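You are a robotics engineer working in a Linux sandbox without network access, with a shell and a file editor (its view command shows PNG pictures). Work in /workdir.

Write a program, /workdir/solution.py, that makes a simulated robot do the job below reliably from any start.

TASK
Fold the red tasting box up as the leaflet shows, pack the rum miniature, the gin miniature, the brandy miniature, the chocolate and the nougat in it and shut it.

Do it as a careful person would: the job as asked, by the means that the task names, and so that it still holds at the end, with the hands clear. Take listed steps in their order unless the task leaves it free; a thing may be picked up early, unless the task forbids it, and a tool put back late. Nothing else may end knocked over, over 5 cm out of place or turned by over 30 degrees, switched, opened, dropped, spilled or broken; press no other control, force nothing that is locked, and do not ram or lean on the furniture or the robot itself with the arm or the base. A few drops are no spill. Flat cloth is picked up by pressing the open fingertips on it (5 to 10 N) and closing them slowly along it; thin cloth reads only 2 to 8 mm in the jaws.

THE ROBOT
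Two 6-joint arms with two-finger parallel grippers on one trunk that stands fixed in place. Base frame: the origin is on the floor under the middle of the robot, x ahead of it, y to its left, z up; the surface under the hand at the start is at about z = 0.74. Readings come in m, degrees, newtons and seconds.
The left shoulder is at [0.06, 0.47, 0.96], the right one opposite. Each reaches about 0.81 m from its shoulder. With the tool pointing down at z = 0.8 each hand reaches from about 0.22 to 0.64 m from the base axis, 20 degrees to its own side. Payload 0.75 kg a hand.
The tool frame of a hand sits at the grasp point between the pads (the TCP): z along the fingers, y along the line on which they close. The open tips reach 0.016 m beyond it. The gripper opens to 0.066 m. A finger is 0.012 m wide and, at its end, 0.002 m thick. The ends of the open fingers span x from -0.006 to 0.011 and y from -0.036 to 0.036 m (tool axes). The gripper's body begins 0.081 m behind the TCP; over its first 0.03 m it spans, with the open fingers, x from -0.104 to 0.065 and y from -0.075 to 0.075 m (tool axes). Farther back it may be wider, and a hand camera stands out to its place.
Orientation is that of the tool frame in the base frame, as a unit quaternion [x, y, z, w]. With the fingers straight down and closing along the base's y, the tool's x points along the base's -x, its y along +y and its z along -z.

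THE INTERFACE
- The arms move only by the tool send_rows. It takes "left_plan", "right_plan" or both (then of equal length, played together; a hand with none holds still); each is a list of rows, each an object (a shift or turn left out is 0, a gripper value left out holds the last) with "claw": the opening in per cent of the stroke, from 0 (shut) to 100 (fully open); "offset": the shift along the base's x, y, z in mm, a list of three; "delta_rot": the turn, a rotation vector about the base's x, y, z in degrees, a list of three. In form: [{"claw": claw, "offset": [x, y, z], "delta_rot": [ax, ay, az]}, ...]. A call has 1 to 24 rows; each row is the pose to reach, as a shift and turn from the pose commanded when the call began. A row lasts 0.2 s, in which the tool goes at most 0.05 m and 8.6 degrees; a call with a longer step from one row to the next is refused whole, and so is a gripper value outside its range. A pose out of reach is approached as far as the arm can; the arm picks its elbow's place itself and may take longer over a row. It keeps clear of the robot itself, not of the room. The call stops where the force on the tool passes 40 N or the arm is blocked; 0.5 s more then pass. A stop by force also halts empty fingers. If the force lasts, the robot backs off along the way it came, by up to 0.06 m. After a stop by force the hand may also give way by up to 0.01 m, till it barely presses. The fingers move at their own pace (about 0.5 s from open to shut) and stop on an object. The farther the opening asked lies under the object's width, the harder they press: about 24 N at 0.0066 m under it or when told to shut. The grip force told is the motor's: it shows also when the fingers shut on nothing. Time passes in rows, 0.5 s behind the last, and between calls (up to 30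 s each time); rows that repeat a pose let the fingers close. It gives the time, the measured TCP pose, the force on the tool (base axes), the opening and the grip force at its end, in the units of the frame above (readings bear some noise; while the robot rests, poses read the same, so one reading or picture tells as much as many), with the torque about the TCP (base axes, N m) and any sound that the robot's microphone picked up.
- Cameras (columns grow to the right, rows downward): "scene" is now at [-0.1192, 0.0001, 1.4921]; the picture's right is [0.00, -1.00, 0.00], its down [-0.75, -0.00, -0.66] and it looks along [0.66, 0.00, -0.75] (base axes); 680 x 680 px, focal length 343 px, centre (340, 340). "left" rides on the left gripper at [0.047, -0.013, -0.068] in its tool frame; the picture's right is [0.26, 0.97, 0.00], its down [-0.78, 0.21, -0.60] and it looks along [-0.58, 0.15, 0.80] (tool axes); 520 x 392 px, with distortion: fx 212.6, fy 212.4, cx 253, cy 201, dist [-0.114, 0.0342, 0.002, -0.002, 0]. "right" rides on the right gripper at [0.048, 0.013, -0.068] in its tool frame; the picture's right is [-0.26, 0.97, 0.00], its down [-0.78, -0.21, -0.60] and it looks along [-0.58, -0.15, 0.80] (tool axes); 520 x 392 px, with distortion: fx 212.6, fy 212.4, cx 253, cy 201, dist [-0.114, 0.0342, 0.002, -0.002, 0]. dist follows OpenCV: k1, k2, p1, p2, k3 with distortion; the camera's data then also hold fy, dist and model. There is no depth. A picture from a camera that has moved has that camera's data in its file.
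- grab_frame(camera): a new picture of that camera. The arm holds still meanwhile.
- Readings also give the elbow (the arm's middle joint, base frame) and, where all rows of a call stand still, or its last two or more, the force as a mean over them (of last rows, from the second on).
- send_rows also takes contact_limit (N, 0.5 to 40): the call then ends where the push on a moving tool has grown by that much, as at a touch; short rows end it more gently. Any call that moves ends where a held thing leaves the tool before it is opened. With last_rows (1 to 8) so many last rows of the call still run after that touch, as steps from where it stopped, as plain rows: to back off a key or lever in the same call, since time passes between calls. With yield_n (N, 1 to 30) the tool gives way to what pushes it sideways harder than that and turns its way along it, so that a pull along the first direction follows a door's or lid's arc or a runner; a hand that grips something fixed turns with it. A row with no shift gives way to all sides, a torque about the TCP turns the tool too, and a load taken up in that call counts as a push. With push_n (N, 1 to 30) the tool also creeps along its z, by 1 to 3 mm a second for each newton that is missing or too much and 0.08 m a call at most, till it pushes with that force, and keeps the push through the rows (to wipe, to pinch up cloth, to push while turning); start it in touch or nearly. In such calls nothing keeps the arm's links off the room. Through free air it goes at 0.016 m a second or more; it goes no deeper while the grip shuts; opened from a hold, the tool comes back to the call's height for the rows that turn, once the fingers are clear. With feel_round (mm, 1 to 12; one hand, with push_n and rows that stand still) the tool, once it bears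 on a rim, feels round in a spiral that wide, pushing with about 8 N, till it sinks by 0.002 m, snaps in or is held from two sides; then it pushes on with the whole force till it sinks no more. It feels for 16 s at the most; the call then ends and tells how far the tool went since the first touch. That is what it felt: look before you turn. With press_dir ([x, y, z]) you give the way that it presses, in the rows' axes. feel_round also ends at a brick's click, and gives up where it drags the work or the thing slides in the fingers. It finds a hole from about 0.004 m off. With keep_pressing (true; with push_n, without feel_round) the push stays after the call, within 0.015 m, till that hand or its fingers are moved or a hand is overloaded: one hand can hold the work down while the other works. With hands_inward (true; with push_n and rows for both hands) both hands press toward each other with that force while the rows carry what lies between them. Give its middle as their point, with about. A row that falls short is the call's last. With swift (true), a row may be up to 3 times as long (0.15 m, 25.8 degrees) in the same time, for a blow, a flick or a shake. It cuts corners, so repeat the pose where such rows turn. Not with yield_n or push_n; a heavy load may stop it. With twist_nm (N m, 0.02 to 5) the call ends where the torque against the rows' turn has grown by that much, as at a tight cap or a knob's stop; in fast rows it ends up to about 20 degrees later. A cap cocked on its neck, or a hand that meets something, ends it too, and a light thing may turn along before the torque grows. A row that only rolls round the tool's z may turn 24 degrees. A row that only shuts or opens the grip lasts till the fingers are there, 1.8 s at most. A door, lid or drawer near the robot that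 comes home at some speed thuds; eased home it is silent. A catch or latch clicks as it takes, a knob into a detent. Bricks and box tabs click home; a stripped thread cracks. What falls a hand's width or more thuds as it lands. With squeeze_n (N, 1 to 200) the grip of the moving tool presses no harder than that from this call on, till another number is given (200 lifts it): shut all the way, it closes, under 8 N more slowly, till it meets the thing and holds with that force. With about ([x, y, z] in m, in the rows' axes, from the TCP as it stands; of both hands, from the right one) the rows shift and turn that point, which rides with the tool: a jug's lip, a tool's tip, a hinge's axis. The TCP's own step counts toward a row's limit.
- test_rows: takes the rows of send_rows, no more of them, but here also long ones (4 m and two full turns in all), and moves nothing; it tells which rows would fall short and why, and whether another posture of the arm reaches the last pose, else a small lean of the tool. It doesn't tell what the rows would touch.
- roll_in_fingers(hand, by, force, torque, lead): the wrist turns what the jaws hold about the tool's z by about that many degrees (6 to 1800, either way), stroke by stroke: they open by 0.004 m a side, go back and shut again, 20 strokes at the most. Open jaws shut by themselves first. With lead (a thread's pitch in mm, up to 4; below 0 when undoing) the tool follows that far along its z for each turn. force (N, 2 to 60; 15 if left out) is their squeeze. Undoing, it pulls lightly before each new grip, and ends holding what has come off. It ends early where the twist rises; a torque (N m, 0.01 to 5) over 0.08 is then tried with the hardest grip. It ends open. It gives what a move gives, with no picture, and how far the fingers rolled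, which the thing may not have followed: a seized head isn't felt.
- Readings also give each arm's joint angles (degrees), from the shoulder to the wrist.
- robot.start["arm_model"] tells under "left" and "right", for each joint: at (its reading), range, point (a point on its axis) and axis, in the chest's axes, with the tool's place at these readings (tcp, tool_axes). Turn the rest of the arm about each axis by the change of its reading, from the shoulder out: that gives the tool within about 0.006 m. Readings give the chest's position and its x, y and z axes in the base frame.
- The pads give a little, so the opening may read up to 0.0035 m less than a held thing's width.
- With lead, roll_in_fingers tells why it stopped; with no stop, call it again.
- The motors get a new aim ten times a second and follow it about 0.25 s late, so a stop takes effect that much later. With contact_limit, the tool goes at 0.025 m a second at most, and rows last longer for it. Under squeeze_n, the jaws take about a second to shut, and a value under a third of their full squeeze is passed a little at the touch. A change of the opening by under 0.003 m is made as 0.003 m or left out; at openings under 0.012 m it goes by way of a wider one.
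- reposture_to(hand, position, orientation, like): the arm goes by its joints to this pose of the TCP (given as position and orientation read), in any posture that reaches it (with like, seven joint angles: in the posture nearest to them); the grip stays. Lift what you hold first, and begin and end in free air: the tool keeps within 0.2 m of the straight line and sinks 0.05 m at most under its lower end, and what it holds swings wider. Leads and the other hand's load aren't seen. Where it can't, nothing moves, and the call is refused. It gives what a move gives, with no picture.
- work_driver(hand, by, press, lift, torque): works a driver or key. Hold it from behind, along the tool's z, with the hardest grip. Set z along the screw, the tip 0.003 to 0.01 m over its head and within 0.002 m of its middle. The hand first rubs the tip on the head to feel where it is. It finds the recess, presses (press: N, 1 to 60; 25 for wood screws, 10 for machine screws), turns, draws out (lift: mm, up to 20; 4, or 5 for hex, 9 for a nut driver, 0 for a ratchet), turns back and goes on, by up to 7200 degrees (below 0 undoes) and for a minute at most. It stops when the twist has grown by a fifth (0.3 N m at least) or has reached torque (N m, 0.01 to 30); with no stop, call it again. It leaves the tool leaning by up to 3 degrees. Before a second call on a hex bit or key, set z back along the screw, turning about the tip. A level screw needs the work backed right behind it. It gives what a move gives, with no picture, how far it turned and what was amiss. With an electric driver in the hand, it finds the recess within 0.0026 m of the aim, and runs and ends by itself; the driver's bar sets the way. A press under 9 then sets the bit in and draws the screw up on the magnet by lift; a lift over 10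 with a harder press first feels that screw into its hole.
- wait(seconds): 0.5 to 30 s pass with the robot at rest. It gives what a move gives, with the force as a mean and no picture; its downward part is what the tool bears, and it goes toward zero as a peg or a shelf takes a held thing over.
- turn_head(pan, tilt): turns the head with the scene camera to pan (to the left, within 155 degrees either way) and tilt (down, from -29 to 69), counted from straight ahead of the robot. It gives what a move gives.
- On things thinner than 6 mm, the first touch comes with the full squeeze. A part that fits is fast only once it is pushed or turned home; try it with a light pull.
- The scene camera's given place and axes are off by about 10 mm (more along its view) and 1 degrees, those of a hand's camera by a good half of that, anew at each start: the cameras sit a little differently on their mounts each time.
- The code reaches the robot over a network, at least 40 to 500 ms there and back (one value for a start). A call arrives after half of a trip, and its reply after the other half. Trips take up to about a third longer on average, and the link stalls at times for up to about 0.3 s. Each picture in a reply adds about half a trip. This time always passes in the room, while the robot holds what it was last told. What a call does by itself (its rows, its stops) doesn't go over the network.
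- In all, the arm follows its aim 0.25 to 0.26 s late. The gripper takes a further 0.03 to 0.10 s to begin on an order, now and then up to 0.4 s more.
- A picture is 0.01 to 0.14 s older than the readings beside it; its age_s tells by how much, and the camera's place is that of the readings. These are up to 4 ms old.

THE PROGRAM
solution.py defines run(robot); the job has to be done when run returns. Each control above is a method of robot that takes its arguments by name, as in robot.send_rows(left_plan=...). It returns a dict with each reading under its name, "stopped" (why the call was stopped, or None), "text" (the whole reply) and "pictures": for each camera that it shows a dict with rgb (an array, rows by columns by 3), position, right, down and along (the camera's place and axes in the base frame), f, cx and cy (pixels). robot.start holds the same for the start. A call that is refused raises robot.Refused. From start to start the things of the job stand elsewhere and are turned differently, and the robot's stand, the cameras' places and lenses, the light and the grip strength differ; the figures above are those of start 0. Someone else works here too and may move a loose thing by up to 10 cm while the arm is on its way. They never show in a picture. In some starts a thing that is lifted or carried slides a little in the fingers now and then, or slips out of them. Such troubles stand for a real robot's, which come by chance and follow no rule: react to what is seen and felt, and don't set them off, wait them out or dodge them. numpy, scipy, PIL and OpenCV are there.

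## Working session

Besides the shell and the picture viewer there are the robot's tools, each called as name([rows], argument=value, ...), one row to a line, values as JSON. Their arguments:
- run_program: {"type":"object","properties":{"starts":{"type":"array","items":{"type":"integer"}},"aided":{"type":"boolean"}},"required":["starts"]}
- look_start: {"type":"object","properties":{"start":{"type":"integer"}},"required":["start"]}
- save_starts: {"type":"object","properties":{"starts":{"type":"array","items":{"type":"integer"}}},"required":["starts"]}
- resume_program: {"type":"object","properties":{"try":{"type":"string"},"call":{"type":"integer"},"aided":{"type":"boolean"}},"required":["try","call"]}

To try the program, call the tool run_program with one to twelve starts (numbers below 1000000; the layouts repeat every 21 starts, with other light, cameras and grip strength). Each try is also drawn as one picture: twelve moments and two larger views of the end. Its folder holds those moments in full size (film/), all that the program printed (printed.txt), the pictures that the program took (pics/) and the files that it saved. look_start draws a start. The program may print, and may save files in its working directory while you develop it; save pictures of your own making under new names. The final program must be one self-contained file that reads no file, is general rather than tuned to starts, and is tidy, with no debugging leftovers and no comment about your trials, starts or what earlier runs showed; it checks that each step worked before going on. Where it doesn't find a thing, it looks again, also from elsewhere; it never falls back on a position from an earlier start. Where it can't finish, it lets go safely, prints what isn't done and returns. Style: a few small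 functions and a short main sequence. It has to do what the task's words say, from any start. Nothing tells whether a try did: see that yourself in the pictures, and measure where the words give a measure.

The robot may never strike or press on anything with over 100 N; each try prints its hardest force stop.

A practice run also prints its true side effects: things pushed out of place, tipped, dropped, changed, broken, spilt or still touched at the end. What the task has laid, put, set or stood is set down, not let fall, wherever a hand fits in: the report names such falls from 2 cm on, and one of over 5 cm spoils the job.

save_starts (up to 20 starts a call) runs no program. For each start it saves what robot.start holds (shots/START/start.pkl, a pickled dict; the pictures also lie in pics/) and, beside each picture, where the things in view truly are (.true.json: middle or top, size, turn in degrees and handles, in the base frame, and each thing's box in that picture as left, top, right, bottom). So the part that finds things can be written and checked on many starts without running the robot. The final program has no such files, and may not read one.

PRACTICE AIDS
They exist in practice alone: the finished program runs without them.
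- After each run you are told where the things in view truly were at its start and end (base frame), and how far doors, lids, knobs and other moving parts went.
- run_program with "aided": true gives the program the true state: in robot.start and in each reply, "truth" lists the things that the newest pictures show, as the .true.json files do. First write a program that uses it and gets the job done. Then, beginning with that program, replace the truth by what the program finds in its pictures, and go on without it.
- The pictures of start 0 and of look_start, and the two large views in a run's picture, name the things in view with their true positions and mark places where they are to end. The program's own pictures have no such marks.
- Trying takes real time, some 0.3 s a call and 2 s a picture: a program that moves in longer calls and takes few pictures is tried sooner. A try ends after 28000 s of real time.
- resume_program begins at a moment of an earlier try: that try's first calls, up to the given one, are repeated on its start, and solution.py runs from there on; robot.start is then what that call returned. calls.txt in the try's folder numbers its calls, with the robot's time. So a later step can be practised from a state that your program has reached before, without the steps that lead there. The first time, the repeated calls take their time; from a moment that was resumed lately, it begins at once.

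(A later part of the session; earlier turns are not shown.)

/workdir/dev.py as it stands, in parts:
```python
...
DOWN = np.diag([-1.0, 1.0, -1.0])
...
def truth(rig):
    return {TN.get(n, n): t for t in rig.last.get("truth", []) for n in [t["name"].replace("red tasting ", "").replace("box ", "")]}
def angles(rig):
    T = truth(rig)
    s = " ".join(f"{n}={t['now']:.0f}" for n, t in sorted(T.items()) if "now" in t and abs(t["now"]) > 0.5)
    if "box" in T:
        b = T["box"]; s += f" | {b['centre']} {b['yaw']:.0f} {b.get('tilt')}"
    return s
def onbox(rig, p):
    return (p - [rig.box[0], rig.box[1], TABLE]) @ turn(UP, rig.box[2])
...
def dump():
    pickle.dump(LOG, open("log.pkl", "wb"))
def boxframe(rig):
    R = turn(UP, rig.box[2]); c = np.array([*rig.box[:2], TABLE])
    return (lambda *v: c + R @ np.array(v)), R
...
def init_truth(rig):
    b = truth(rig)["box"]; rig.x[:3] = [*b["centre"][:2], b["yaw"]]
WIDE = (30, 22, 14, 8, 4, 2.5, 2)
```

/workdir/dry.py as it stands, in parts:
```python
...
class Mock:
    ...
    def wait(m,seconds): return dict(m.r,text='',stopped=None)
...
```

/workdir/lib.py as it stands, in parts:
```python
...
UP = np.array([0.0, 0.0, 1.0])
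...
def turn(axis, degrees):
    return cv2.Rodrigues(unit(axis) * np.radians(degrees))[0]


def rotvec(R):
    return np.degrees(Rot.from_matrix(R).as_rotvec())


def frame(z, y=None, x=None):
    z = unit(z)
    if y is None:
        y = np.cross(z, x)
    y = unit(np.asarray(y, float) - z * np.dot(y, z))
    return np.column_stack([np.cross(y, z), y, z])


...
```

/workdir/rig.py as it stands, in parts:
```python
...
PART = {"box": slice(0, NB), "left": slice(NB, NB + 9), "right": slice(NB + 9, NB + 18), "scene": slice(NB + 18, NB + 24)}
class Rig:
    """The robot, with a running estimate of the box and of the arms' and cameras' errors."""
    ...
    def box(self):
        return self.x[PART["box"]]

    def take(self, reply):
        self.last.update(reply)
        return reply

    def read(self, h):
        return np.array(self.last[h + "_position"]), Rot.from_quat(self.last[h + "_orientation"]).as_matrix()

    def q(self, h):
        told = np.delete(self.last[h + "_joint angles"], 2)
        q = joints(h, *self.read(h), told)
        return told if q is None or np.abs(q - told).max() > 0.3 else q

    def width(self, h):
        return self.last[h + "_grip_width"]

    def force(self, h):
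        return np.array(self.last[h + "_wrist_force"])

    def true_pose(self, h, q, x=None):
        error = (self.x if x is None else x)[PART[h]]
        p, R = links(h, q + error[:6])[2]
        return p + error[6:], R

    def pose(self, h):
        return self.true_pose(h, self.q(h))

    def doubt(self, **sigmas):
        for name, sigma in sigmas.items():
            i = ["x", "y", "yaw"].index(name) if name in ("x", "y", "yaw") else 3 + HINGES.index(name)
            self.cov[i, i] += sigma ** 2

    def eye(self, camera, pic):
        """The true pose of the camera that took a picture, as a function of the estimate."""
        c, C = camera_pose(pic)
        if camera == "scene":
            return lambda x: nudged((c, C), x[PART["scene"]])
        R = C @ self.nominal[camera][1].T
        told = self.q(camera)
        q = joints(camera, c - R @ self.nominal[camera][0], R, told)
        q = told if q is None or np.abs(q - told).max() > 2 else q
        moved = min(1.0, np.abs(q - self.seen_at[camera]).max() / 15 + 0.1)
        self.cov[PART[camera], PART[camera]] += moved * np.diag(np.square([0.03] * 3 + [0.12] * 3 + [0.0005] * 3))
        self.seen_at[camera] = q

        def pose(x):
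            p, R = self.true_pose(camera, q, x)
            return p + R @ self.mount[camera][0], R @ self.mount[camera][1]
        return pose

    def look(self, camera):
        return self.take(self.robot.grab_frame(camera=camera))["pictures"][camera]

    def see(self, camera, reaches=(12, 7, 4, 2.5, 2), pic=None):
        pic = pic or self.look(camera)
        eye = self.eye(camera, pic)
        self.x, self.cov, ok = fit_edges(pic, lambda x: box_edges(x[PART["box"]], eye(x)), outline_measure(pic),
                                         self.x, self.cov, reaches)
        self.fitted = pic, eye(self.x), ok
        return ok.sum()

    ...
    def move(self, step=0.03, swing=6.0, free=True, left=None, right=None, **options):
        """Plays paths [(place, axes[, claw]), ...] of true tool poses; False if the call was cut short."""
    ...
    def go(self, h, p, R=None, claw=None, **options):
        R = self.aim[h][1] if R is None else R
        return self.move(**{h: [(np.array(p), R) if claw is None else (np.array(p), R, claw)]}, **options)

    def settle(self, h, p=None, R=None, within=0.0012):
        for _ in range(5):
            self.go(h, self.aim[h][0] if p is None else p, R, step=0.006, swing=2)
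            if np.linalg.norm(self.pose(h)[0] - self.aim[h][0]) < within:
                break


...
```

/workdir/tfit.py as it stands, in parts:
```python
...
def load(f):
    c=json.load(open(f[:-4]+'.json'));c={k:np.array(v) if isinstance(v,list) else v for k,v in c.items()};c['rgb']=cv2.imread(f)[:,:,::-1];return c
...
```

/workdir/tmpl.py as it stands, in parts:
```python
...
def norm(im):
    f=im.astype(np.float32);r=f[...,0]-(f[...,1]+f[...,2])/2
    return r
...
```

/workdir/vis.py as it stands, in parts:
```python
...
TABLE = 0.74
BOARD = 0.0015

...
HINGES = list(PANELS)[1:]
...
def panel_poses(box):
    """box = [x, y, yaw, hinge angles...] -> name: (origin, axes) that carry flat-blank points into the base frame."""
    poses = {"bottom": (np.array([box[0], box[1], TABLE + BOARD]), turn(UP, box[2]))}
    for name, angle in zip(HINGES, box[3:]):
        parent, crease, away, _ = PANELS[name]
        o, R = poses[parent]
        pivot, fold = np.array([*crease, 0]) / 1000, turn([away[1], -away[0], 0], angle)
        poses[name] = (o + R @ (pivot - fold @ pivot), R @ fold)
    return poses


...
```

```bash
cd /workdir
python3 - <<'E'
import json
for s in range(21):
    T=json.load(open(f'shots/{s}/pics/000_scene.true.json'))['things']
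    o=[]
    for t in T:
        if t['name']=='red tasting box': o.insert(0,f"box {t['centre'][0]:.2f},{t['centre'][1]:.2f},{t['yaw']:.0f}")
        elif 'box' not in t['name']: o.append(f"{t['name'][:3]} {t['centre'][0]:.2f},{t['centre'][1]:.2f},{t['yaw']:.0f}")
    print(s,' | '.join(o))
E
```

```text
0 box 0.40,0.12,137 | rum 0.53,-0.43,-111 | gin 0.38,-0.30,-10 | bra 0.28,-0.23,91 | cho 0.37,0.39,-27 | nou 0.65,0.41,132
1 box 0.40,-0.10,-5 | rum 0.38,-0.47,68 | gin 0.38,-0.32,-104 | bra 0.57,-0.32,-174 | cho 0.56,0.36,172 | nou 0.45,0.42,-64
2 box 0.41,-0.06,36 | rum 0.30,-0.33,13 | gin 0.53,-0.35,169 | bra 0.42,-0.33,-94 | cho 0.32,0.36,-138 | nou 0.49,0.22,-141
3 box 0.43,-0.01,26 | rum 0.33,-0.30,148 | gin 0.66,-0.21,-54 | bra 0.30,-0.43,155 | cho 0.37,0.35,138 | nou 0.42,0.49,125
4 box 0.44,-0.09,-10 | rum 0.29,-0.33,-163 | gin 0.56,-0.42,-96 | bra 0.44,-0.44,119 | cho 0.31,0.14,-113 | nou 0.49,0.36,-136
5 box 0.45,-0.11,9 | rum 0.48,-0.34,98 | gin 0.36,-0.43,-160 | bra 0.62,-0.39,-114 | cho 0.57,0.25,84 | nou 0.37,0.28,143
6 box 0.43,0.09,-173 | rum 0.43,-0.34,172 | gin 0.56,-0.30,135 | bra 0.33,-0.24,126 | cho 0.34,0.39,107 | nou 0.46,0.35,-152
7 box 0.45,-0.08,33 | rum 0.38,-0.40,150 | gin 0.59,-0.38,-75 | bra 0.50,-0.48,-93 | cho 0.42,0.34,3 | nou 0.54,0.30,-89
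8 box 0.46,-0.06,7 | rum 0.40,-0.47,-166 | gin 0.59,-0.27,-63 | bra 0.32,-0.27,177 | cho 0.57,0.34,4 | nou 0.46,0.41,108
9 box 0.33,-0.18,17 | rum 0.29,-0.43,5 | gin 0.51,-0.40,-101 | bra 0.28,-0.58,-58 | cho 0.25,0.24,32 | nou 0.47,0.26,96
10 box 0.33,-0.01,25 | rum 0.28,-0.24,-102 | gin 0.44,-0.33,-48 | bra 0.25,-0.39,156 | cho 0.37,0.34,111 | nou 0.50,0.43,41
11 box 0.37,-0.08,10 | rum 0.31,-0.33,-7 | gin 0.38,-0.48,-165 | bra 0.65,-0.22,-85 | cho 0.32,0.32,-39 | nou 0.53,0.46,14
12 box 0.37,0.00,-13 | rum 0.24,-0.18,20 | gin 0.45,-0.27,-128 | bra 0.31,-0.33,50 | cho 0.49,0.38,-20 | nou 0.54,0.48,127
13 box 0.32,-0.08,-2 | rum 0.24,-0.39,-27 | gin 0.55,-0.31,102 | bra 0.40,-0.47,94 | cho 0.37,0.37,-67 | nou 0.51,0.20,90
14 box 0.39,-0.22,4 | rum 0.34,-0.45,12 | gin 0.40,-0.61,-43 | bra 0.47,-0.50,-70 | cho 0.35,0.28,62 | nou 0.48,0.23,99
15 box 0.45,0.04,-20 | rum 0.35,-0.24,92 | gin 0.35,-0.38,147 | bra 0.58,-0.39,169 | cho 0.36,0.44,67 | nou 0.58,0.44,-112
16 box 0.46,-0.16,-16 | rum 0.28,-0.41,-112 | gin 0.59,-0.47,-39 | bra 0.35,-0.52,-102 | cho 0.34,0.35,-146 | nou 0.34,0.20,-142
17 box 0.39,0.01,14 | rum 0.47,-0.40,84 | gin 0.48,-0.28,-178 | bra 0.30,-0.40,1 | cho 0.42,0.43,-76 | nou 0.51,0.35,57
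18 box 0.47,-0.05,-169 | rum 0.35,-0.45,-178 | gin 0.57,-0.43,-156 | bra 0.43,-0.41,-180 | cho 0.58,0.27,130 | nou 0.41,0.26,-73
19 box 0.40,-0.02,-4 | rum 0.29,-0.28,180 | gin 0.40,-0.30,-104 | bra 0.40,-0.48,-76 | cho 0.36,0.36,-86 | nou 0.64,0.30,-16
20 box 0.43,-0.05,-11 | rum 0.40,-0.29,-9 | gin 0.52,-0.30,165 | bra 0.41,-0.41,-62 | cho 0.49,0.33,105 | nou 0.52,0.47,-39
```

```bash
cd /workdir && cat > e13.py <<'E'
def tips(rig, h, corner=0.0042):
    p, R = rig.pose(h)
    t = np.array([onbox(rig, p + R @ [corner, s * rig.width(h) / 2, 0.016])[::2] * 1000 for s in (1, -1)])
    return np.round(t[np.argsort(abs(t[:,0]))],1).ravel()
def stroke(rig, h, y, sq, press, xin, w, steps, s=1, hold=0):
    name = "side+" if s > 0 else "side-"
    print("STROKE", y, sq, press)
    B, RB = boxframe(rig); X, Y = RB[:,0], RB[:,1]
    R = frame(-UP, x=-Y)
    mid = np.array([0.0042,0,0.016]); c = s*(xin+w/2)
    rig.go(h, B(c,y,0.06)-R@mid, R, w/0.00066); rig.doubt(x=0.01,y=0.01,yaw=2); rig.x[3+HINGES.index(name)] = truth(rig)[name]["now"] if name in truth(rig) else 0; rig.see(h, WIDE)
    B, RB = boxframe(rig)
    rig.go(h, B(c,y,0.015)-R@mid, R); rig.see(h)
    B, RB = boxframe(rig); X, Y = RB[:,0], RB[:,1]
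    R = turn(s*Y, 1.0) @ frame(-UP, x=-Y)
    rig.settle(h, B(c,y,0.008)-R@mid, R)
    rig.go(h, B(c,y,-press)-R@mid, R, free=False, step=0.003)
    piv = B(s*xin,y,-press)
    for k in range(4):
        t = tips(rig,h); print(t)
        gap = 2.05 - (t[1]-t[3])
        if gap < 0.2 or w < 0.064: break
        p0, R0 = rig.aim[h]; T = turn(s*Y, np.degrees(gap/66))
        rig.go(h, piv+T@(p0-piv), T@R0, free=False)
    p0, R0 = rig.aim[h]
    rig.move(**{h:[(p0,R0,0)]*5}, free=False, squeeze_n=sq); print(rig.last[h+"_grasp_force"], rig.width(h), tips(rig,h), angles(rig))
    piv = piv + s*X*(w-rig.width(h))/2
    for a in steps:
        rig.go(h, piv+turn(s*Y,-a)@(p0-piv), turn(s*Y,-a)@R0, free=False); print(a, rig.last[h+"_grasp_force"], rig.width(h), tips(rig,h), rig.force(h), angles(rig))
        if rig.last[h+'_grasp_force'] < 2: break
    if hold: rig.take(rig.robot.wait(seconds=hold))
    rig.look(h)
    p1, R1 = rig.aim[h]
    rig.move(**{h:[(p1+UP*press, R1),(p1+UP*press, R1, 100),(p1+UP*press, R1, 100)]}, free=False)
    rig.go(h, rig.aim[h][0]+UP*0.06); print("after", angles(rig))
    rig.take(rig.robot.wait(seconds=5)); print("later", angles(rig))
    return truth(rig)[name]["now"]
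def run(robot):
    rig = Rig(robot); init_truth(rig)
    for c in ("scene", "left", "right"):
        rig.see(c, WIDE, robot.start["pictures"][c])
    rig.move(left=[(np.array([0.33,0.4,1.0]), DOWN)], right=[(np.array([0.33,-0.4,1.0]), DOWN)])
    a = stroke(rig, "right", -0.02, 10, 0.016, 0.086, 0.066, (10,20,26))
    a = stroke(rig, "right", -0.02, 20, 0.012, 0.096, 0.058, (15,30,45), hold=10)
    a = stroke(rig, "right", -0.02, 24, 0.012, 0.096, 0.056, (15,30,45))
    a = stroke(rig, "right", -0.02, 24, 0.012, 0.096, 0.054, (15,30,45))
    dump()
E
./mk e13.py && python3 dry.py 13 2>&1| tail -3
```

```text
after  | [0.316, -0.079, 0.741] -2 0
later  | [0.316, -0.079, 0.741] -2 0
dry ok 50 calls
```

run_program(starts=[13], aided=true)

```text
start 13: the program ran to its end; ended at 114 s after 59 calls; force stops 0; side effects: none; picture: runs/021_start13/film.png
truly, at the start (base frame, m): red tasting box middle [0.316, -0.079, 0.741], turned -2.0 degrees; rum miniature middle [0.243, -0.39, 0.75], turned -27.0 degrees; red tasting box inside top [0.316, -0.077, 0.743], turned -2.0 degrees; gin miniature middle [0.549, -0.314, 0.75], turned 102.0 degrees; brandy miniature middle [0.399, -0.473, 0.75], turned 94.0 degrees; chocolate middle [0.368, 0.368, 0.749], turned -67.0 degrees; nougat middle [0.507, 0.199, 0.749], turned 90.0 degrees; red tasting box back wall middle [0.32, 0.022, 0.741], turned to -0.0 degrees (shut 90.0, open 0.0); red tasting box right back ear middle [0.446, 0.016, 0.741], turned to 0.0 degrees (shut 90.0, open 0.0); red tasting box lid middle [0.324, 0.118, 0.741], turned to 0.0 degrees (shut 90.0, open 0.0); red tasting box inner wall middle [0.31, -0.233, 0.741], turned to -0.0 degrees (shut 90.0, open 0.0); red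 tasting box right side middle [0.442, -0.084, 0.741], turned to 0.0 degrees (shut 90.0, open 0.0); red tasting box right front ear middle [0.437, -0.186, 0.741], turned to -0.0 degrees (shut 90.0, open 0.0); red tasting box right lid wing middle [0.44, 0.116, 0.741], turned to 0.0 degrees (shut 90.0, open 0.0); red tasting box wall top middle [0.311, -0.207, 0.741], turned to -0.0 degrees (shut 90.0, open 0.0); red tasting box front wall middle [0.312, -0.179, 0.741], turned to -0.0 degrees (shut 90.0, open 0.0)
truly, at the end (base frame, m): red tasting box middle [0.273, -0.061, 0.742], turned -7.0 degrees; rum miniature middle [0.243, -0.39, 0.75], turned -27.0 degrees; red tasting box inside top [0.273, -0.059, 0.743], turned -7.0 degrees; gin miniature middle [0.549, -0.314, 0.75], turned 102.0 degrees; brandy miniature middle [0.399, -0.473, 0.75], turned 94.0 degrees; chocolate middle [0.368, 0.368, 0.749], turned -67.0 degrees; nougat middle [0.507, 0.199, 0.749], turned 90.0 degrees; red tasting box right side middle [0.398, -0.076, 0.742], turned to 0.0 degrees (shut 90.0, open 0.0); red tasting box right front ear middle [0.385, -0.178, 0.742], turned to 0.5 degrees (shut 90.0, open 0.0); red tasting box right back ear middle [0.41, 0.023, 0.742], turned to 0.4 degrees (shut 90.0, open 0.0); red tasting box front wall middle [0.261, -0.161, 0.742], turned to 0.0 degrees (shut 90.0, open 0.0); red tasting box back wall middle [0.286, 0.039, 0.741], turned to -0.0 degrees (shut 90.0, open 0.0); red tasting box wall top middle [0.257, -0.188, 0.742], turned to -0.0 degrees (shut 90.0, open 0.0); red tasting box inner wall middle [0.254, -0.214, 0.742], turned to -0.0 degrees (shut 90.0, open 0.0); red tasting box right lid wing middle [0.412, 0.123, 0.742],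 turned to 0.1 degrees (shut 90.0, open 0.0); red tasting box lid middle [0.298, 0.134, 0.741], turned to 0.0 degrees (shut 90.0, open 0.0)
truly, parts that move: red tasting box back wall turns from 90 (shut) to 0 (open) degrees: -0 at the start, -0 to -0 on the way, -0 at the end; red tasting box right back ear turns from 90 (shut) to 0 (open) degrees: 0 at the start, 0 to 0.5 on the way, 0.4 at the end; red tasting box lid turns from 90 (shut) to 0 (open) degrees: 0 at the start, 0 to 0 on the way, 0 at the end; red tasting box inner wall turns from 90 (shut) to 0 (open) degrees: -0 at the start, -0 to -0 on the way, -0 at the end; red tasting box right side turns from 90 (shut) to 0 (open) degrees: 0 at the start, 0 to 0.1 on the way, 0 at the end; red tasting box right front ear turns from 90 (shut) to 0 (open) degrees: -0 at the start, -0 to 0.5 on the way, 0.5 at the end; red tasting box right lid wing turns from 90 (shut) to 0 (open) degrees: 0 at the start, 0 to 0.1 on the way, 0.1 at the end; red tasting box wall top turns from 90 (shut) to 0 (open) degrees: -0 at the start, -0 to -0 on the way, -0 at the end
see1 scene n=230 box=[ 0.3169 -0.0864 -2.9776]  | true  | [0.316, -0.079, 0.741] -2 0
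see2 left n=219 box=[ 0.3166 -0.0866 -2.8614]  | true  | [0.316, -0.079, 0.741] -2 0
see3 right n=85 box=[ 0.3167 -0.086  -2.6691]  | true  | [0.316, -0.079, 0.741] -2 0
STROKE -0.02 10 0.016
see4 right n=174 box=[ 0.327  -0.0843 -2.1269]  | true  | [0.316, -0.079, 0.741] -2 0
see5 right n=171 box=[ 0.3273 -0.0838 -2.045 ]  | true  | [0.316, -0.079, 0.741] -2 0
[ 88.8   2.8 154.8   2.1]
[ 89.4   2.8 155.4   0.7]
8.4 0.0642 [ 90.    2.8 154.2   0.8]  | [0.322, -0.073, 0.741] -2 0
10 0.2 0.0499 [ 96.7   3.1 146.   10.9] [1.2 0.4 9.9]  | [0.327, -0.071, 0.741] -1 0
after  | [0.322, -0.072, 0.742] -2 0
later  | [0.322, -0.072, 0.742] -2 0
STROKE -0.02 20 0.012
see6 right n=165 box=[ 0.3325 -0.0775 -1.9313]  | true  | [0.322, -0.072, 0.742] -2 0
see7 right n=163 box=[ 0.3326 -0.0772 -1.9115]  | true  | [0.322, -0.072, 0.742] -2 0
[ 97.8   2.5 155.5   1.8]
0.6 0.0 [132.1   2.8 132.1   2.8]  | [0.328, -0.069, 0.742] -2 0
15 0.0 0.0 [131.6   3.2 131.6   3.2] [4.1 3.6 4.9]  | [0.328, -0.07, 0.742] -2 0
after  | [0.309, -0.067, 0.742] -4 0
later  | [0.309, -0.067, 0.742] -4 0
STROKE -0.02 24 0.012
see8 right n=158 box=[ 0.3198 -0.0721 -4.2003]  | true  | [0.309, -0.067, 0.742] -4 0
see9 right n=163 box=[ 0.3196 -0.0719 -4.2085]  | true  | [0.309, -0.067, 0.742] -4 0
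[ 98.3   2.1 154.7   1.2]
23.4 0.0 [130.5   2.6 130.5   2.6]  | [0.311, -0.063, 0.742] -4 0
15 23.5 0.0 [130.1   3.1 130.1   3.1] [4.6 4.2 4.6]  | [0.311, -0.063, 0.742] -4 0
30 23.4 0.0 [129.1   3.5 129.1   3.5] [3.4 3.6 5.4]  | [0.311, -0.063, 0.742] -4 0
45 23.9 0.0 [128.1   3.4 128.1   3.4] [-0.2  1.  13.8]  | [0.311, -0.063, 0.742] -4 0
after  | [0.289, -0.064, 0.742] -5 0
later  | [0.289, -0.064, 0.742] -5 0
STROKE -0.02 24 0.012
see10 right n=154 box=[ 0.3004 -0.0692 -5.0194]  | true  | [0.289, -0.064, 0.742] -5 0
see11 right n=160 box=[ 0.3001 -0.0689 -5.0539]  | true  | [0.289, -0.064, 0.742] -5 0
[ 97.4   2.2 152.1   1.5]
23.1 0.0163 [127.6   2.3 143.9   2.4]  | [0.285, -0.062, 0.742] -6 0
15 19.3 0.0 [128.4   2.9 128.4   2.9] [3.6 3.1 1.7]  | [0.287, -0.063, 0.742] -5 0
30 19.4 0.0 [127.1   3.2 127.1   3.2] [5.2 4.9 1. ]  | [0.287, -0.063, 0.742] -5 0
45 19.8 0.0 [125.3   3.2 125.3   3.2] [2.3 2.  6.4]  | [0.286, -0.063, 0.741] -6 0
after  | [0.273, -0.061, 0.742] -7 0
later  | [0.273, -0.061, 0.742] -7 0
```

```bash
cd /workdir && sed -i 's/^BOARD = 0.0015/BOARD = 0.003/; s/TABLE + BOARD\]/TABLE + BOARD \/ 2]/' vis.py && grep -n BOARD vis.py && python3 - <<'E'
s=open('/workdir/rig.py').read()
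s=s.replace('''    def eye(self, camera, pic):''','''    def flexed(self, h, amount=1.0):
        self.cov[PART[h], PART[h]] += np.diag(np.square(amount * np.array([0.1] * 3 + [0.7] * 3 + [0.001] * 3)))

    def eye(self, camera, pic):''')
open('/workdir/rig.py','w').write(s)
E
cat > e14.py <<'E'
def tips(rig, h, corner=0.0042):
    p, R = rig.pose(h)
    t = np.array([onbox(rig, p + R @ [corner, s * rig.width(h) / 2, 0.016]) * 1000 for s in (1, -1)])
    RB = turn(UP, rig.box[2]); x = R[:,0] @ RB
    t = t[np.argsort(abs(t[:,0]))]
    return f"{np.round(t[:,::2],2).ravel()} lean {np.degrees(x[2]):.2f} yaw {np.degrees(x[0]):.2f} F {rig.force(h)}"
def run(robot):
    rig = Rig(robot); init_truth(rig)
    for c in ("scene", "left", "right"):
        rig.see(c, WIDE, robot.start["pictures"][c])
    rig.move(left=[(np.array([0.33,0.4,1.0]), DOWN)], right=[(np.array([0.33,-0.4,1.0]), DOWN)])
    h, s, y, press, xin, w = "right", 1, -0.02, 0.014, 0.086, 0.066
    B, RB = boxframe(rig); X, Y = RB[:,0], RB[:,1]
    R = frame(-UP, x=-Y)
    mid = np.array([0.0042,0,0.016]); c = s*(xin+w/2)
    rig.go(h, B(c,y,0.06)-R@mid, R, 100); rig.see(h, WIDE)
    B, RB = boxframe(rig)
    rig.go(h, B(c,y,0.015)-R@mid, R); rig.see(h)
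    B, RB = boxframe(rig); X, Y = RB[:,0], RB[:,1]
    R = frame(-UP, x=-Y)
    rig.settle(h, B(c,y,0.008)-R@mid, R); rig.see(h); print(tips(rig,h))
    for z in (0.002, -0.004, -press):
        rig.go(h, B(c,y,z)-R@mid, R, free=False, step=0.003); print(tips(rig,h))
        rig.flexed(h); rig.doubt(x=0.004,y=0.004,yaw=1); rig.see(h); print(tips(rig,h), rig.x[PART[h]])
    B, RB = boxframe(rig)
    p0, R0 = rig.aim[h] = rig.true_pose(h, rig.q(h))[0] - UP*(press+0.002), rig.pose(h)[1]
    piv = p0 + R0 @ mid - s*X*0.033
    for a in (0.5,1,1.5,2,2.5,3,3.5,3,2.5,2,1.5,1):
        T = turn(s*Y, a)
        rig.go(h, piv+T@(p0-piv), T@R0, free=False); print(a, tips(rig,h))
        if a in (2, 3.5):
            x, c = rig.x.copy(), rig.cov.copy()
            rig.flexed(h); rig.doubt(x=0.002,y=0.002,yaw=1); rig.see(h); print("  seen", tips(rig,h))
            rig.x, rig.cov = x, c
    dump()
E
./mk e14.py && python3 dry.py 13 2>&1| tail -1
```

```text
4:BOARD = 0.003
55:    poses = {"bottom": (np.array([box[0], box[1], TABLE + BOARD / 2]), turn(UP, box[2]))}
168:        points.append((o + at @ R.T + facing * BOARD / 2 * R[:, 2] - eye[0]) @ eye[1])
dry ok 23 calls
```

run_program(starts=[13], aided=true)

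```text
start 13: the program ran to its end; ended at 30 s after 29 calls; force stops 0; side effects: tasting box is still touched; picture: runs/022_start13/film.png
truly, at the start (base frame, m): red tasting box middle [0.316, -0.079, 0.741], turned -2.0 degrees; rum miniature middle [0.243, -0.39, 0.75], turned -27.0 degrees; red tasting box inside top [0.316, -0.077, 0.743], turned -2.0 degrees; gin miniature middle [0.549, -0.314, 0.75], turned 102.0 degrees; brandy miniature middle [0.399, -0.473, 0.75], turned 94.0 degrees; chocolate middle [0.368, 0.368, 0.749], turned -67.0 degrees; nougat middle [0.507, 0.199, 0.749], turned 90.0 degrees; red tasting box back wall middle [0.32, 0.022, 0.741], turned to -0.0 degrees (shut 90.0, open 0.0); red tasting box right back ear middle [0.446, 0.016, 0.741], turned to 0.0 degrees (shut 90.0, open 0.0); red tasting box lid middle [0.324, 0.118, 0.741], turned to 0.0 degrees (shut 90.0, open 0.0); red tasting box inner wall middle [0.31, -0.233, 0.741], turned to -0.0 degrees (shut 90.0, open 0.0); red tasting box right side middle [0.442, -0.084, 0.741], turned to 0.0 degrees (shut 90.0, open 0.0); red tasting box right front ear middle [0.437, -0.186, 0.741], turned to -0.0 degrees (shut 90.0, open 0.0); red tasting box right lid wing middle [0.44, 0.116, 0.741], turned to 0.0 degrees (shut 90.0, open 0.0); red tasting box wall top middle [0.311, -0.207, 0.741], turned to -0.0 degrees (shut 90.0, open 0.0); red tasting box front wall middle [0.312, -0.179, 0.741], turned to -0.0 degrees (shut 90.0, open 0.0)
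truly, at the end (base frame, m): red tasting box middle [0.32, -0.076, 0.741], turned -2.0 degrees; rum miniature middle [0.243, -0.39, 0.75], turned -27.0 degrees; red tasting box inside top [0.32, -0.074, 0.743], turned -2.0 degrees; gin miniature middle [0.549, -0.314, 0.75], turned 102.0 degrees; brandy miniature middle [0.399, -0.473, 0.75], turned 94.0 degrees; chocolate middle [0.368, 0.368, 0.749], turned -67.0 degrees; nougat middle [0.507, 0.199, 0.749], turned 90.0 degrees; red tasting box right side middle [0.445, -0.08, 0.742], turned to 0.1 degrees (shut 90.0, open 0.0); red tasting box right front ear middle [0.442, -0.183, 0.742], turned to 0.0 degrees (shut 90.0, open 0.0); red tasting box right back ear middle [0.449, 0.02, 0.742], turned to 0.0 degrees (shut 90.0, open 0.0); red tasting box front wall middle [0.316, -0.177, 0.742], turned to 0.0 degrees (shut 90.0, open 0.0); red tasting box wall top middle [0.315, -0.204, 0.742], turned to -0.0 degrees (shut 90.0, open 0.0); red tasting box back wall middle [0.323, 0.025, 0.741], turned to 0.0 degrees (shut 90.0, open 0.0); red tasting box inner wall middle [0.314, -0.231, 0.742], turned to -0.0 degrees (shut 90.0, open 0.0); red tasting box right lid wing middle [0.442, 0.119, 0.742], turned to 0.0 degrees (shut 90.0, open 0.0); red tasting box lid middle [0.327, 0.12, 0.742], turned to -0.0 degrees (shut 90.0, open 0.0)
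truly, parts that move: red tasting box back wall turns from 90 (shut) to 0 (open) degrees: -0 at the start, -0 to -0 on the way, 0 at the end; red tasting box right back ear turns from 90 (shut) to 0 (open) degrees: 0 at the start, 0 to 0 on the way, 0 at the end; red tasting box lid turns from 90 (shut) to 0 (open) degrees: 0 at the start, 0 to 0 on the way, -0 at the end; red tasting box inner wall turns from 90 (shut) to 0 (open) degrees: -0 at the start, -0 to -0 on the way, -0 at the end; red tasting box right side turns from 90 (shut) to 0 (open) degrees: 0 at the start, 0 to 0.1 on the way, 0.1 at the end; red tasting box right front ear turns from 90 (shut) to 0 (open) degrees: -0 at the start, -0 to -0 on the way, 0 at the end; red tasting box right lid wing turns from 90 (shut) to 0 (open) degrees: 0 at the start, 0 to 0 on the way, 0 at the end; red tasting box wall top turns from 90 (shut) to 0 (open) degrees: -0 at the start, -0 to -0 on the way, -0 at the end
.0817 -2.4788]  | true  | [0.316, -0.079, 0.741] -2 0
see6 right n=168 box=[ 0.324  -0.0818 -2.4827]  | true  | [0.316, -0.079, 0.741] -2 0
[ 86.95   8.2  152.95   7.85] lean -0.13 yaw -0.24 F [-1.3 -1.2 -3.1]
[ 88.41   3.31 154.41   3.29] lean -0.79 yaw -0.40 F [-1.8 -1.9  3.1]
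see7 right n=164 box=[ 0.3243 -0.0818 -2.4711]  | true  | [0.316, -0.079, 0.741] -2 0
[ 88.02   3.24 154.02   3.22] lean -0.81 yaw -0.41 F [-1.8 -1.9  3.1] [ 0.2002  0.0773  0.2981 -0.8858 -3.5286  4.5979 -0.0028 -0.0023  0.0008]
[ 88.15   3.08 154.15   3.24] lean -0.83 yaw -0.41 F [-5.6 -5.9 11.7]
see8 right n=165 box=[ 0.3244 -0.0817 -2.4656]  | true  | [0.316, -0.079, 0.741] -2 0
[ 88.17   2.91 154.17   3.12] lean -0.85 yaw -0.39 F [-5.6 -5.9 11.7] [ 0.2001  0.0831  0.3016 -0.9031 -3.5913  4.5887 -0.0029 -0.0023  0.0007]
[ 88.39   2.99 154.39   3.28] lean -1.09 yaw -0.23 F [-5.6 -6.4 22.1]
see9 right n=165 box=[ 0.3246 -0.0813 -2.3961]  | true  | [0.317, -0.078, 0.741] -2 0
[ 88.14   2.95 154.14   3.23] lean -1.07 yaw -0.31 F [-5.6 -6.4 22.1] [ 0.199   0.0849  0.3036 -0.9112 -3.5702  4.5949 -0.0029 -0.0023  0.0007]
0.5 [ 88.31   2.97 154.31   2.39] lean -1.71 yaw -0.35 F [-8.3 -8.9 22.5]
1 [ 90.07   2.76 156.06   1.62] lean -1.97 yaw -0.15 F [ -9.  -10.7  23.2]
1.5 [ 90.21   2.69 156.19   1.18] lean -2.09 yaw -0.17 F [ -9.8 -10.6  22.3]
2 [ 90.31   2.79 156.28   0.72] lean -2.20 yaw -0.36 F [-10.2  -9.8  21.9]
see10 right n=159 box=[ 0.326  -0.0803 -2.0469]  | true  | [0.319, -0.076, 0.741] -2 0
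  seen [ 88.22   2.76 154.18   0.56] lean -2.21 yaw -0.52 F [-10.2  -9.8  21.9]
2.5 [ 90.45   3.02 156.4    0.58] lean -2.33 yaw -0.38 F [-11.7 -11.   22.3]
3 [ 92.09   2.95 156.44   0.33] lean -1.91 yaw -0.38 F [-12.5 -10.7  21.8]
3.5 [ 92.28   3.53 156.6    0.37] lean -1.87 yaw -0.73 F [-13.3 -11.7  22.5]
see11 right n=157 box=[ 0.3267 -0.0802 -1.9081]  | true  | [0.32, -0.076, 0.742] -2 0
  seen [ 89.09   3.52 153.4    0.17] lean -1.90 yaw -1.01 F [-13.3 -11.7  22.5]
3 [ 91.6    2.98 156.43   0.31] lean -1.92 yaw -0.95 F [-1.4 -0.8 11.7]
2.5 [ 91.45   2.79 156.5    0.38] lean -2.02 yaw -0.86 F [ 0.9  0.9 10.7]
2 [ 91.44   2.84 157.42   1.15] lean -1.92 yaw -0.34 F [ 2.   0.1 11. ]
see12 right n=158 box=[ 0.3267 -0.0803 -1.9277]  | true  | [0.32, -0.076, 0.741] -2 0
  seen [ 88.3    2.92 154.27   1.11] lean -1.92 yaw -0.65 F [ 2.   0.1 11. ]
1.5 [ 91.46   2.95 157.45   1.88] lean -2.37 yaw -0.32 F [ 1.5  0.4 12.1]
1 [ 91.59   2.89 157.59   2.57] lean -2.27 yaw -0.20 F [ 2.6  1.5 10.3]
```

```bash
cd /workdir
cat > e15.py <<'E'
def tips(rig, h, corner=0.0042):
    p, R = rig.pose(h)
    t = np.array([onbox(rig, p + R @ [corner, s * rig.width(h) / 2, 0.016]) * 1000 for s in (1, -1)])
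    RB = turn(UP, rig.box[2]); x = R[:,0] @ RB
    t = t[np.argsort(abs(t[:,0]))]
    return f"{np.round(t[:,::2],1).ravel()} ln {np.degrees(x[2]):.1f} yw {np.degrees(x[0]):.1f} Fz {rig.force(h)[2]} g {rig.last[h+'_grasp_force']} w {rig.width(h)*1000:.1f} {angles(rig).split('|')[0]}"
def about(pose, pivot, T):
    return pivot + T @ (pose[0] - pivot), T @ pose[1]
def stroke(rig, h, y, sq, press, xin, w, steps, s=1, hold=0):
    name = "side+" if s > 0 else "side-"
    print("STROKE", y, sq, press)
    B, RB = boxframe(rig); X, Y = RB[:,0], RB[:,1]
    R = frame(-UP, x=-Y)
    mid = np.array([0.0042,0,0.016]); c = s*(xin+w/2)
    rig.go(h, B(c,y,0.06)-R@mid, R, w/0.00066); rig.doubt(x=0.01,y=0.01,yaw=2); rig.x[3+HINGES.index(name)] = truth(rig)[name]["now"] if name in truth(rig) else 0; rig.see(h, WIDE)
    B, RB = boxframe(rig)
    rig.go(h, B(c,y,0.015)-R@mid, R); rig.see(h)
    B, RB = boxframe(rig); X, Y = RB[:,0], RB[:,1]
    R = turn(s*Y, 1.0) @ frame(-UP, x=-Y)
    rig.settle(h, B(c,y,0.008)-R@mid, R)
    rig.go(h, B(c,y,-press)-R@mid, R, free=False, step=0.003)
    piv = B(s*xin,y,-press)
    R = turn(s*Y, 2.1) @ frame(-UP, x=-Y)
    for k in range(4):
        err = rotvec(R @ rig.pose(h)[1].T)
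        if abs(err @ Y) < 0.2 and np.linalg.norm(err) < 0.8: break
        rig.go(h, *about(rig.aim[h], piv, turn(err, 0.8*np.linalg.norm(err))), free=False)
    print(k, tips(rig,h))
    p0, R0 = rig.aim[h]
    rig.move(**{h:[(p0,R0,0)]*5}, free=False, squeeze_n=sq); print(tips(rig,h))
    piv = piv + s*X*(w-rig.width(h))/2
    for a in steps:
        rig.go(h, *about((p0,R0), piv, turn(s*Y,-a)), free=False, swing=1.2 if a < 28 else 3); print(a, tips(rig,h))
        if rig.last[h+'_grasp_force'] < 2: break
    if hold: rig.take(rig.robot.wait(seconds=hold))
    rig.look(h)
    p1, R1 = rig.aim[h]
    rig.move(**{h:[(p1+UP*press, R1),(p1+UP*press, R1, 100),(p1+UP*press, R1, 100)]}, free=False)
    rig.go(h, rig.aim[h][0]+UP*0.06); print("after", angles(rig))
    rig.take(rig.robot.wait(seconds=5)); print("later", angles(rig))
    return truth(rig)[name]["now"]
def run(robot):
    rig = Rig(robot); init_truth(rig)
    for c in ("scene", "left", "right"):
        rig.see(c, WIDE, robot.start["pictures"][c])
    rig.move(left=[(np.array([0.33,0.4,1.0]), DOWN)], right=[(np.array([0.33,-0.4,1.0]), DOWN)])
    for k in range(3):
        a = stroke(rig, "right", -0.02, 10, 0.012, 0.086, 0.066, (5,10,20,26))
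        if a > 5: break
    else: return
    a = stroke(rig, "right", -0.02, 20, 0.010, 0.096, 0.058, (15,30,45), hold=10)
    a = stroke(rig, "right", -0.02, 24, 0.010, 0.096, 0.056, (15,30,45))
    a = stroke(rig, "right", -0.02, 24, 0.010, 0.096, 0.054, (15,30,45))
    dump()
E
./mk e15.py && python3 dry.py 13 2>&1| tail -1
```

```text
dry ok 40 calls
```

run_program(starts=[13], aided=true)

```text
start 13: the program ran to its end; ended at 97 s after 54 calls; force stops 0; side effects: none; picture: runs/023_start13/film.png
truly, at the start (base frame, m): red tasting box middle [0.316, -0.079, 0.741], turned -2.0 degrees; rum miniature middle [0.243, -0.39, 0.75], turned -27.0 degrees; red tasting box inside top [0.316, -0.077, 0.743], turned -2.0 degrees; gin miniature middle [0.549, -0.314, 0.75], turned 102.0 degrees; brandy miniature middle [0.399, -0.473, 0.75], turned 94.0 degrees; chocolate middle [0.368, 0.368, 0.749], turned -67.0 degrees; nougat middle [0.507, 0.199, 0.749], turned 90.0 degrees; red tasting box back wall middle [0.32, 0.022, 0.741], turned to -0.0 degrees (shut 90.0, open 0.0); red tasting box right back ear middle [0.446, 0.016, 0.741], turned to 0.0 degrees (shut 90.0, open 0.0); red tasting box lid middle [0.324, 0.118, 0.741], turned to 0.0 degrees (shut 90.0, open 0.0); red tasting box inner wall middle [0.31, -0.233, 0.741], turned to -0.0 degrees (shut 90.0, open 0.0); red tasting box right side middle [0.442, -0.084, 0.741], turned to 0.0 degrees (shut 90.0, open 0.0); red tasting box right front ear middle [0.437, -0.186, 0.741], turned to -0.0 degrees (shut 90.0, open 0.0); red tasting box right lid wing middle [0.44, 0.116, 0.741], turned to 0.0 degrees (shut 90.0, open 0.0); red tasting box wall top middle [0.311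, -0.207, 0.741], turned to -0.0 degrees (shut 90.0, open 0.0); red tasting box front wall middle [0.312, -0.179, 0.741], turned to -0.0 degrees (shut 90.0, open 0.0)
truly, at the end (base frame, m): red tasting box middle [0.32, -0.067, 0.742], turned -3.0 degrees; rum miniature middle [0.243, -0.39, 0.75], turned -27.0 degrees; red tasting box inside top [0.32, -0.065, 0.743], turned -3.0 degrees; gin miniature middle [0.549, -0.314, 0.75], turned 102.0 degrees; brandy miniature middle [0.399, -0.473, 0.75], turned 94.0 degrees; chocolate middle [0.368, 0.368, 0.749], turned -67.0 degrees; nougat middle [0.507, 0.199, 0.749], turned 90.0 degrees; red tasting box right side middle [0.445, -0.073, 0.742], turned to 0.1 degrees (shut 90.0, open 0.0); red tasting box right front ear middle [0.44, -0.175, 0.742], turned to 0.0 degrees (shut 90.0, open 0.0); red tasting box right back ear middle [0.45, 0.027, 0.742], turned to 0.0 degrees (shut 90.0, open 0.0); red tasting box front wall middle [0.315, -0.167, 0.742], turned to 0.0 degrees (shut 90.0, open 0.0); red tasting box wall top middle [0.313, -0.195, 0.742], turned to -0.0 degrees (shut 90.0, open 0.0); red tasting box back wall middle [0.325, 0.034, 0.742], turned to -0.0 degrees (shut 90.0, open 0.0); red tasting box inner wall middle [0.312, -0.221, 0.742], turned to 0.0 degrees (shut 90.0, open 0.0); red tasting box right lid wing middle [0.445, 0.127, 0.742], turned to 0.0 degrees (shut 90.0, open 0.0); red tasting box lid middle [0.329, 0.129, 0.741], turned to 0.0 degrees (shut 90.0, open 0.0)
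truly, parts that move: red tasting box back wall turns from 90 (shut) to 0 (open) degrees: -0 at the start, -0 to -0 on the way, -0 at the end; red tasting box right back ear turns from 90 (shut) to 0 (open) degrees: 0 at the start, 0 to 0 on the way, 0 at the end; red tasting box lid turns from 90 (shut) to 0 (open) degrees: 0 at the start, 0 to 0 on the way, 0 at the end; red tasting box inner wall turns from 90 (shut) to 0 (open) degrees: -0 at the start, -0 to -0 on the way, 0 at the end; red tasting box right side turns from 90 (shut) to 0 (open) degrees: 0 at the start, 0 to 13.9 on the way, 0.1 at the end; red tasting box right front ear turns from 90 (shut) to 0 (open) degrees: -0 at the start, -0 to -0 on the way, 0 at the end; red tasting box right lid wing turns from 90 (shut) to 0 (open) degrees: 0 at the start, 0 to 0 on the way, 0 at the end; red tasting box wall top turns from 90 (shut) to 0 (open) degrees: -0 at the start, -0 to -0 on the way, -0 at the end
see1 scene n=230 box=[ 0.3169 -0.0864 -2.9768]  | true  | [0.316, -0.079, 0.741] -2 0
see2 left n=219 box=[ 0.3166 -0.0864 -2.8564]  | true  | [0.316, -0.079, 0.741] -2 0
see3 right n=85 box=[ 0.3168 -0.0858 -2.6578]  | true  | [0.316, -0.079, 0.741] -2 0
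STROKE -0.02 10 0.012
see4 right n=174 box=[ 0.3269 -0.0839 -2.1235]  | true  | [0.316, -0.079, 0.741] -2 0
see5 right n=169 box=[ 0.3274 -0.0833 -1.992 ]  | true  | [0.316, -0.079, 0.741] -2 0
3 [ 87.2   3.3 153.2   0.6] ln 0.1 yw 0.2 Fz 17.9 g 0.3 w 66.0  
[ 88.9   3.1 152.2   0.5] ln 0.0 yw 0.2 Fz 15.7 g 8.5 w 63.3  
5 [ 90.    3.3 152.    6.6] ln -0.3 yw -0.0 Fz 9.4 g 7.8 w 62.1 side+=7 
10 [ 90.    3.5 151.   12.1] ln -0.1 yw 0.2 Fz 9.7 g 7.8 w 61.6 side+=13 
20 [101.3   4.6 132.8  14.8] ln -0.6 yw 0.8 Fz 2.8 g 0.2 w 33.1  
after  | [0.317, -0.075, 0.742] -3 0
later  | [0.317, -0.075, 0.742] -3 0
STROKE -0.02 10 0.012
see6 right n=170 box=[ 0.3285 -0.0799 -2.3944]  | true  | [0.317, -0.075, 0.742] -3 0
see7 right n=170 box=[ 0.3286 -0.0797 -2.3626]  | true  | [0.317, -0.075, 0.742] -3 0
2 [ 87.3   2.9 153.2   0.4] ln -0.0 yw -0.2 Fz 16.0 g 0.1 w 66.0  
[ 89.    2.8 151.2   0.3] ln -0.2 yw -0.5 Fz 16.1 g 7.9 w 62.3  
5 [ 90.1   3.2 151.2   6.6] ln -0.3 yw -0.4 Fz 7.7 g 8.7 w 61.2 side+=7 
10 [ 96.5   3.5 144.1  10.6] ln -0.5 yw -0.2 Fz 2.5 g 0.4 w 48.1  
after  | [0.317, -0.073, 0.742] -3 0
later  | [0.317, -0.073, 0.742] -3 0
STROKE -0.02 10 0.012
see8 right n=168 box=[ 0.3286 -0.077  -2.6697]  | true  | [0.317, -0.073, 0.742] -3 0
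see9 right n=171 box=[ 0.3285 -0.0769 -2.6795]  | true  | [0.317, -0.073, 0.742] -3 0
2 [ 88.8   2.8 154.7   0.4] ln -0.5 yw 0.3 Fz 19.1 g 0.2 w 66.0  
[ 90.3   3.  154.    0.5] ln -0.4 yw 0.1 Fz 17.2 g 8.4 w 63.7  
5 [ 90.5   3.2 153.9   7. ] ln -0.2 yw 0.2 Fz 8.7 g 8.6 w 63.5 side+=8 
10 [ 90.5   3.3 152.9  12.3] ln -0.4 yw 0.3 Fz 9.8 g 9.0 w 63.0 side+=14 
20 [101.6   4.1 136.6  15.6] ln -0.8 yw 0.7 Fz 5.9 g 0.0 w 36.8  
after  | [0.32, -0.067, 0.742] -3 0
later  | [0.32, -0.067, 0.742] -3 0
```

```bash
cd /workdir && python3 - <<'E'
s=open('/workdir/e15.py').read()
a=s.index("    for k in range(3):\n        a = stroke")
s=s[:a]+'''    for sq, pr in ((10,0.020),(15,0.020),(20,0.022)):
        a = stroke(rig, "right", -0.02, sq, pr, 0.086, 0.066, (3,6,8,10,12,14,16,18,21,24,27))
        if a > 5: break
    else: return
    a = stroke(rig, "right", -0.02, 20, 0.010, 0.096, 0.058, (15,30,45), hold=10)
    a = stroke(rig, "right", -0.02, 24, 0.010, 0.096, 0.056, (15,30,45))
    a = stroke(rig, "right", -0.02, 24, 0.010, 0.096, 0.054, (15,30,45))
    dump()
'''
open('/workdir/e16.py','w').write(s)
E
./mk e16.py && python3 dry.py 13 2>&1| tail -1
```

```text
dry ok 40 calls
```

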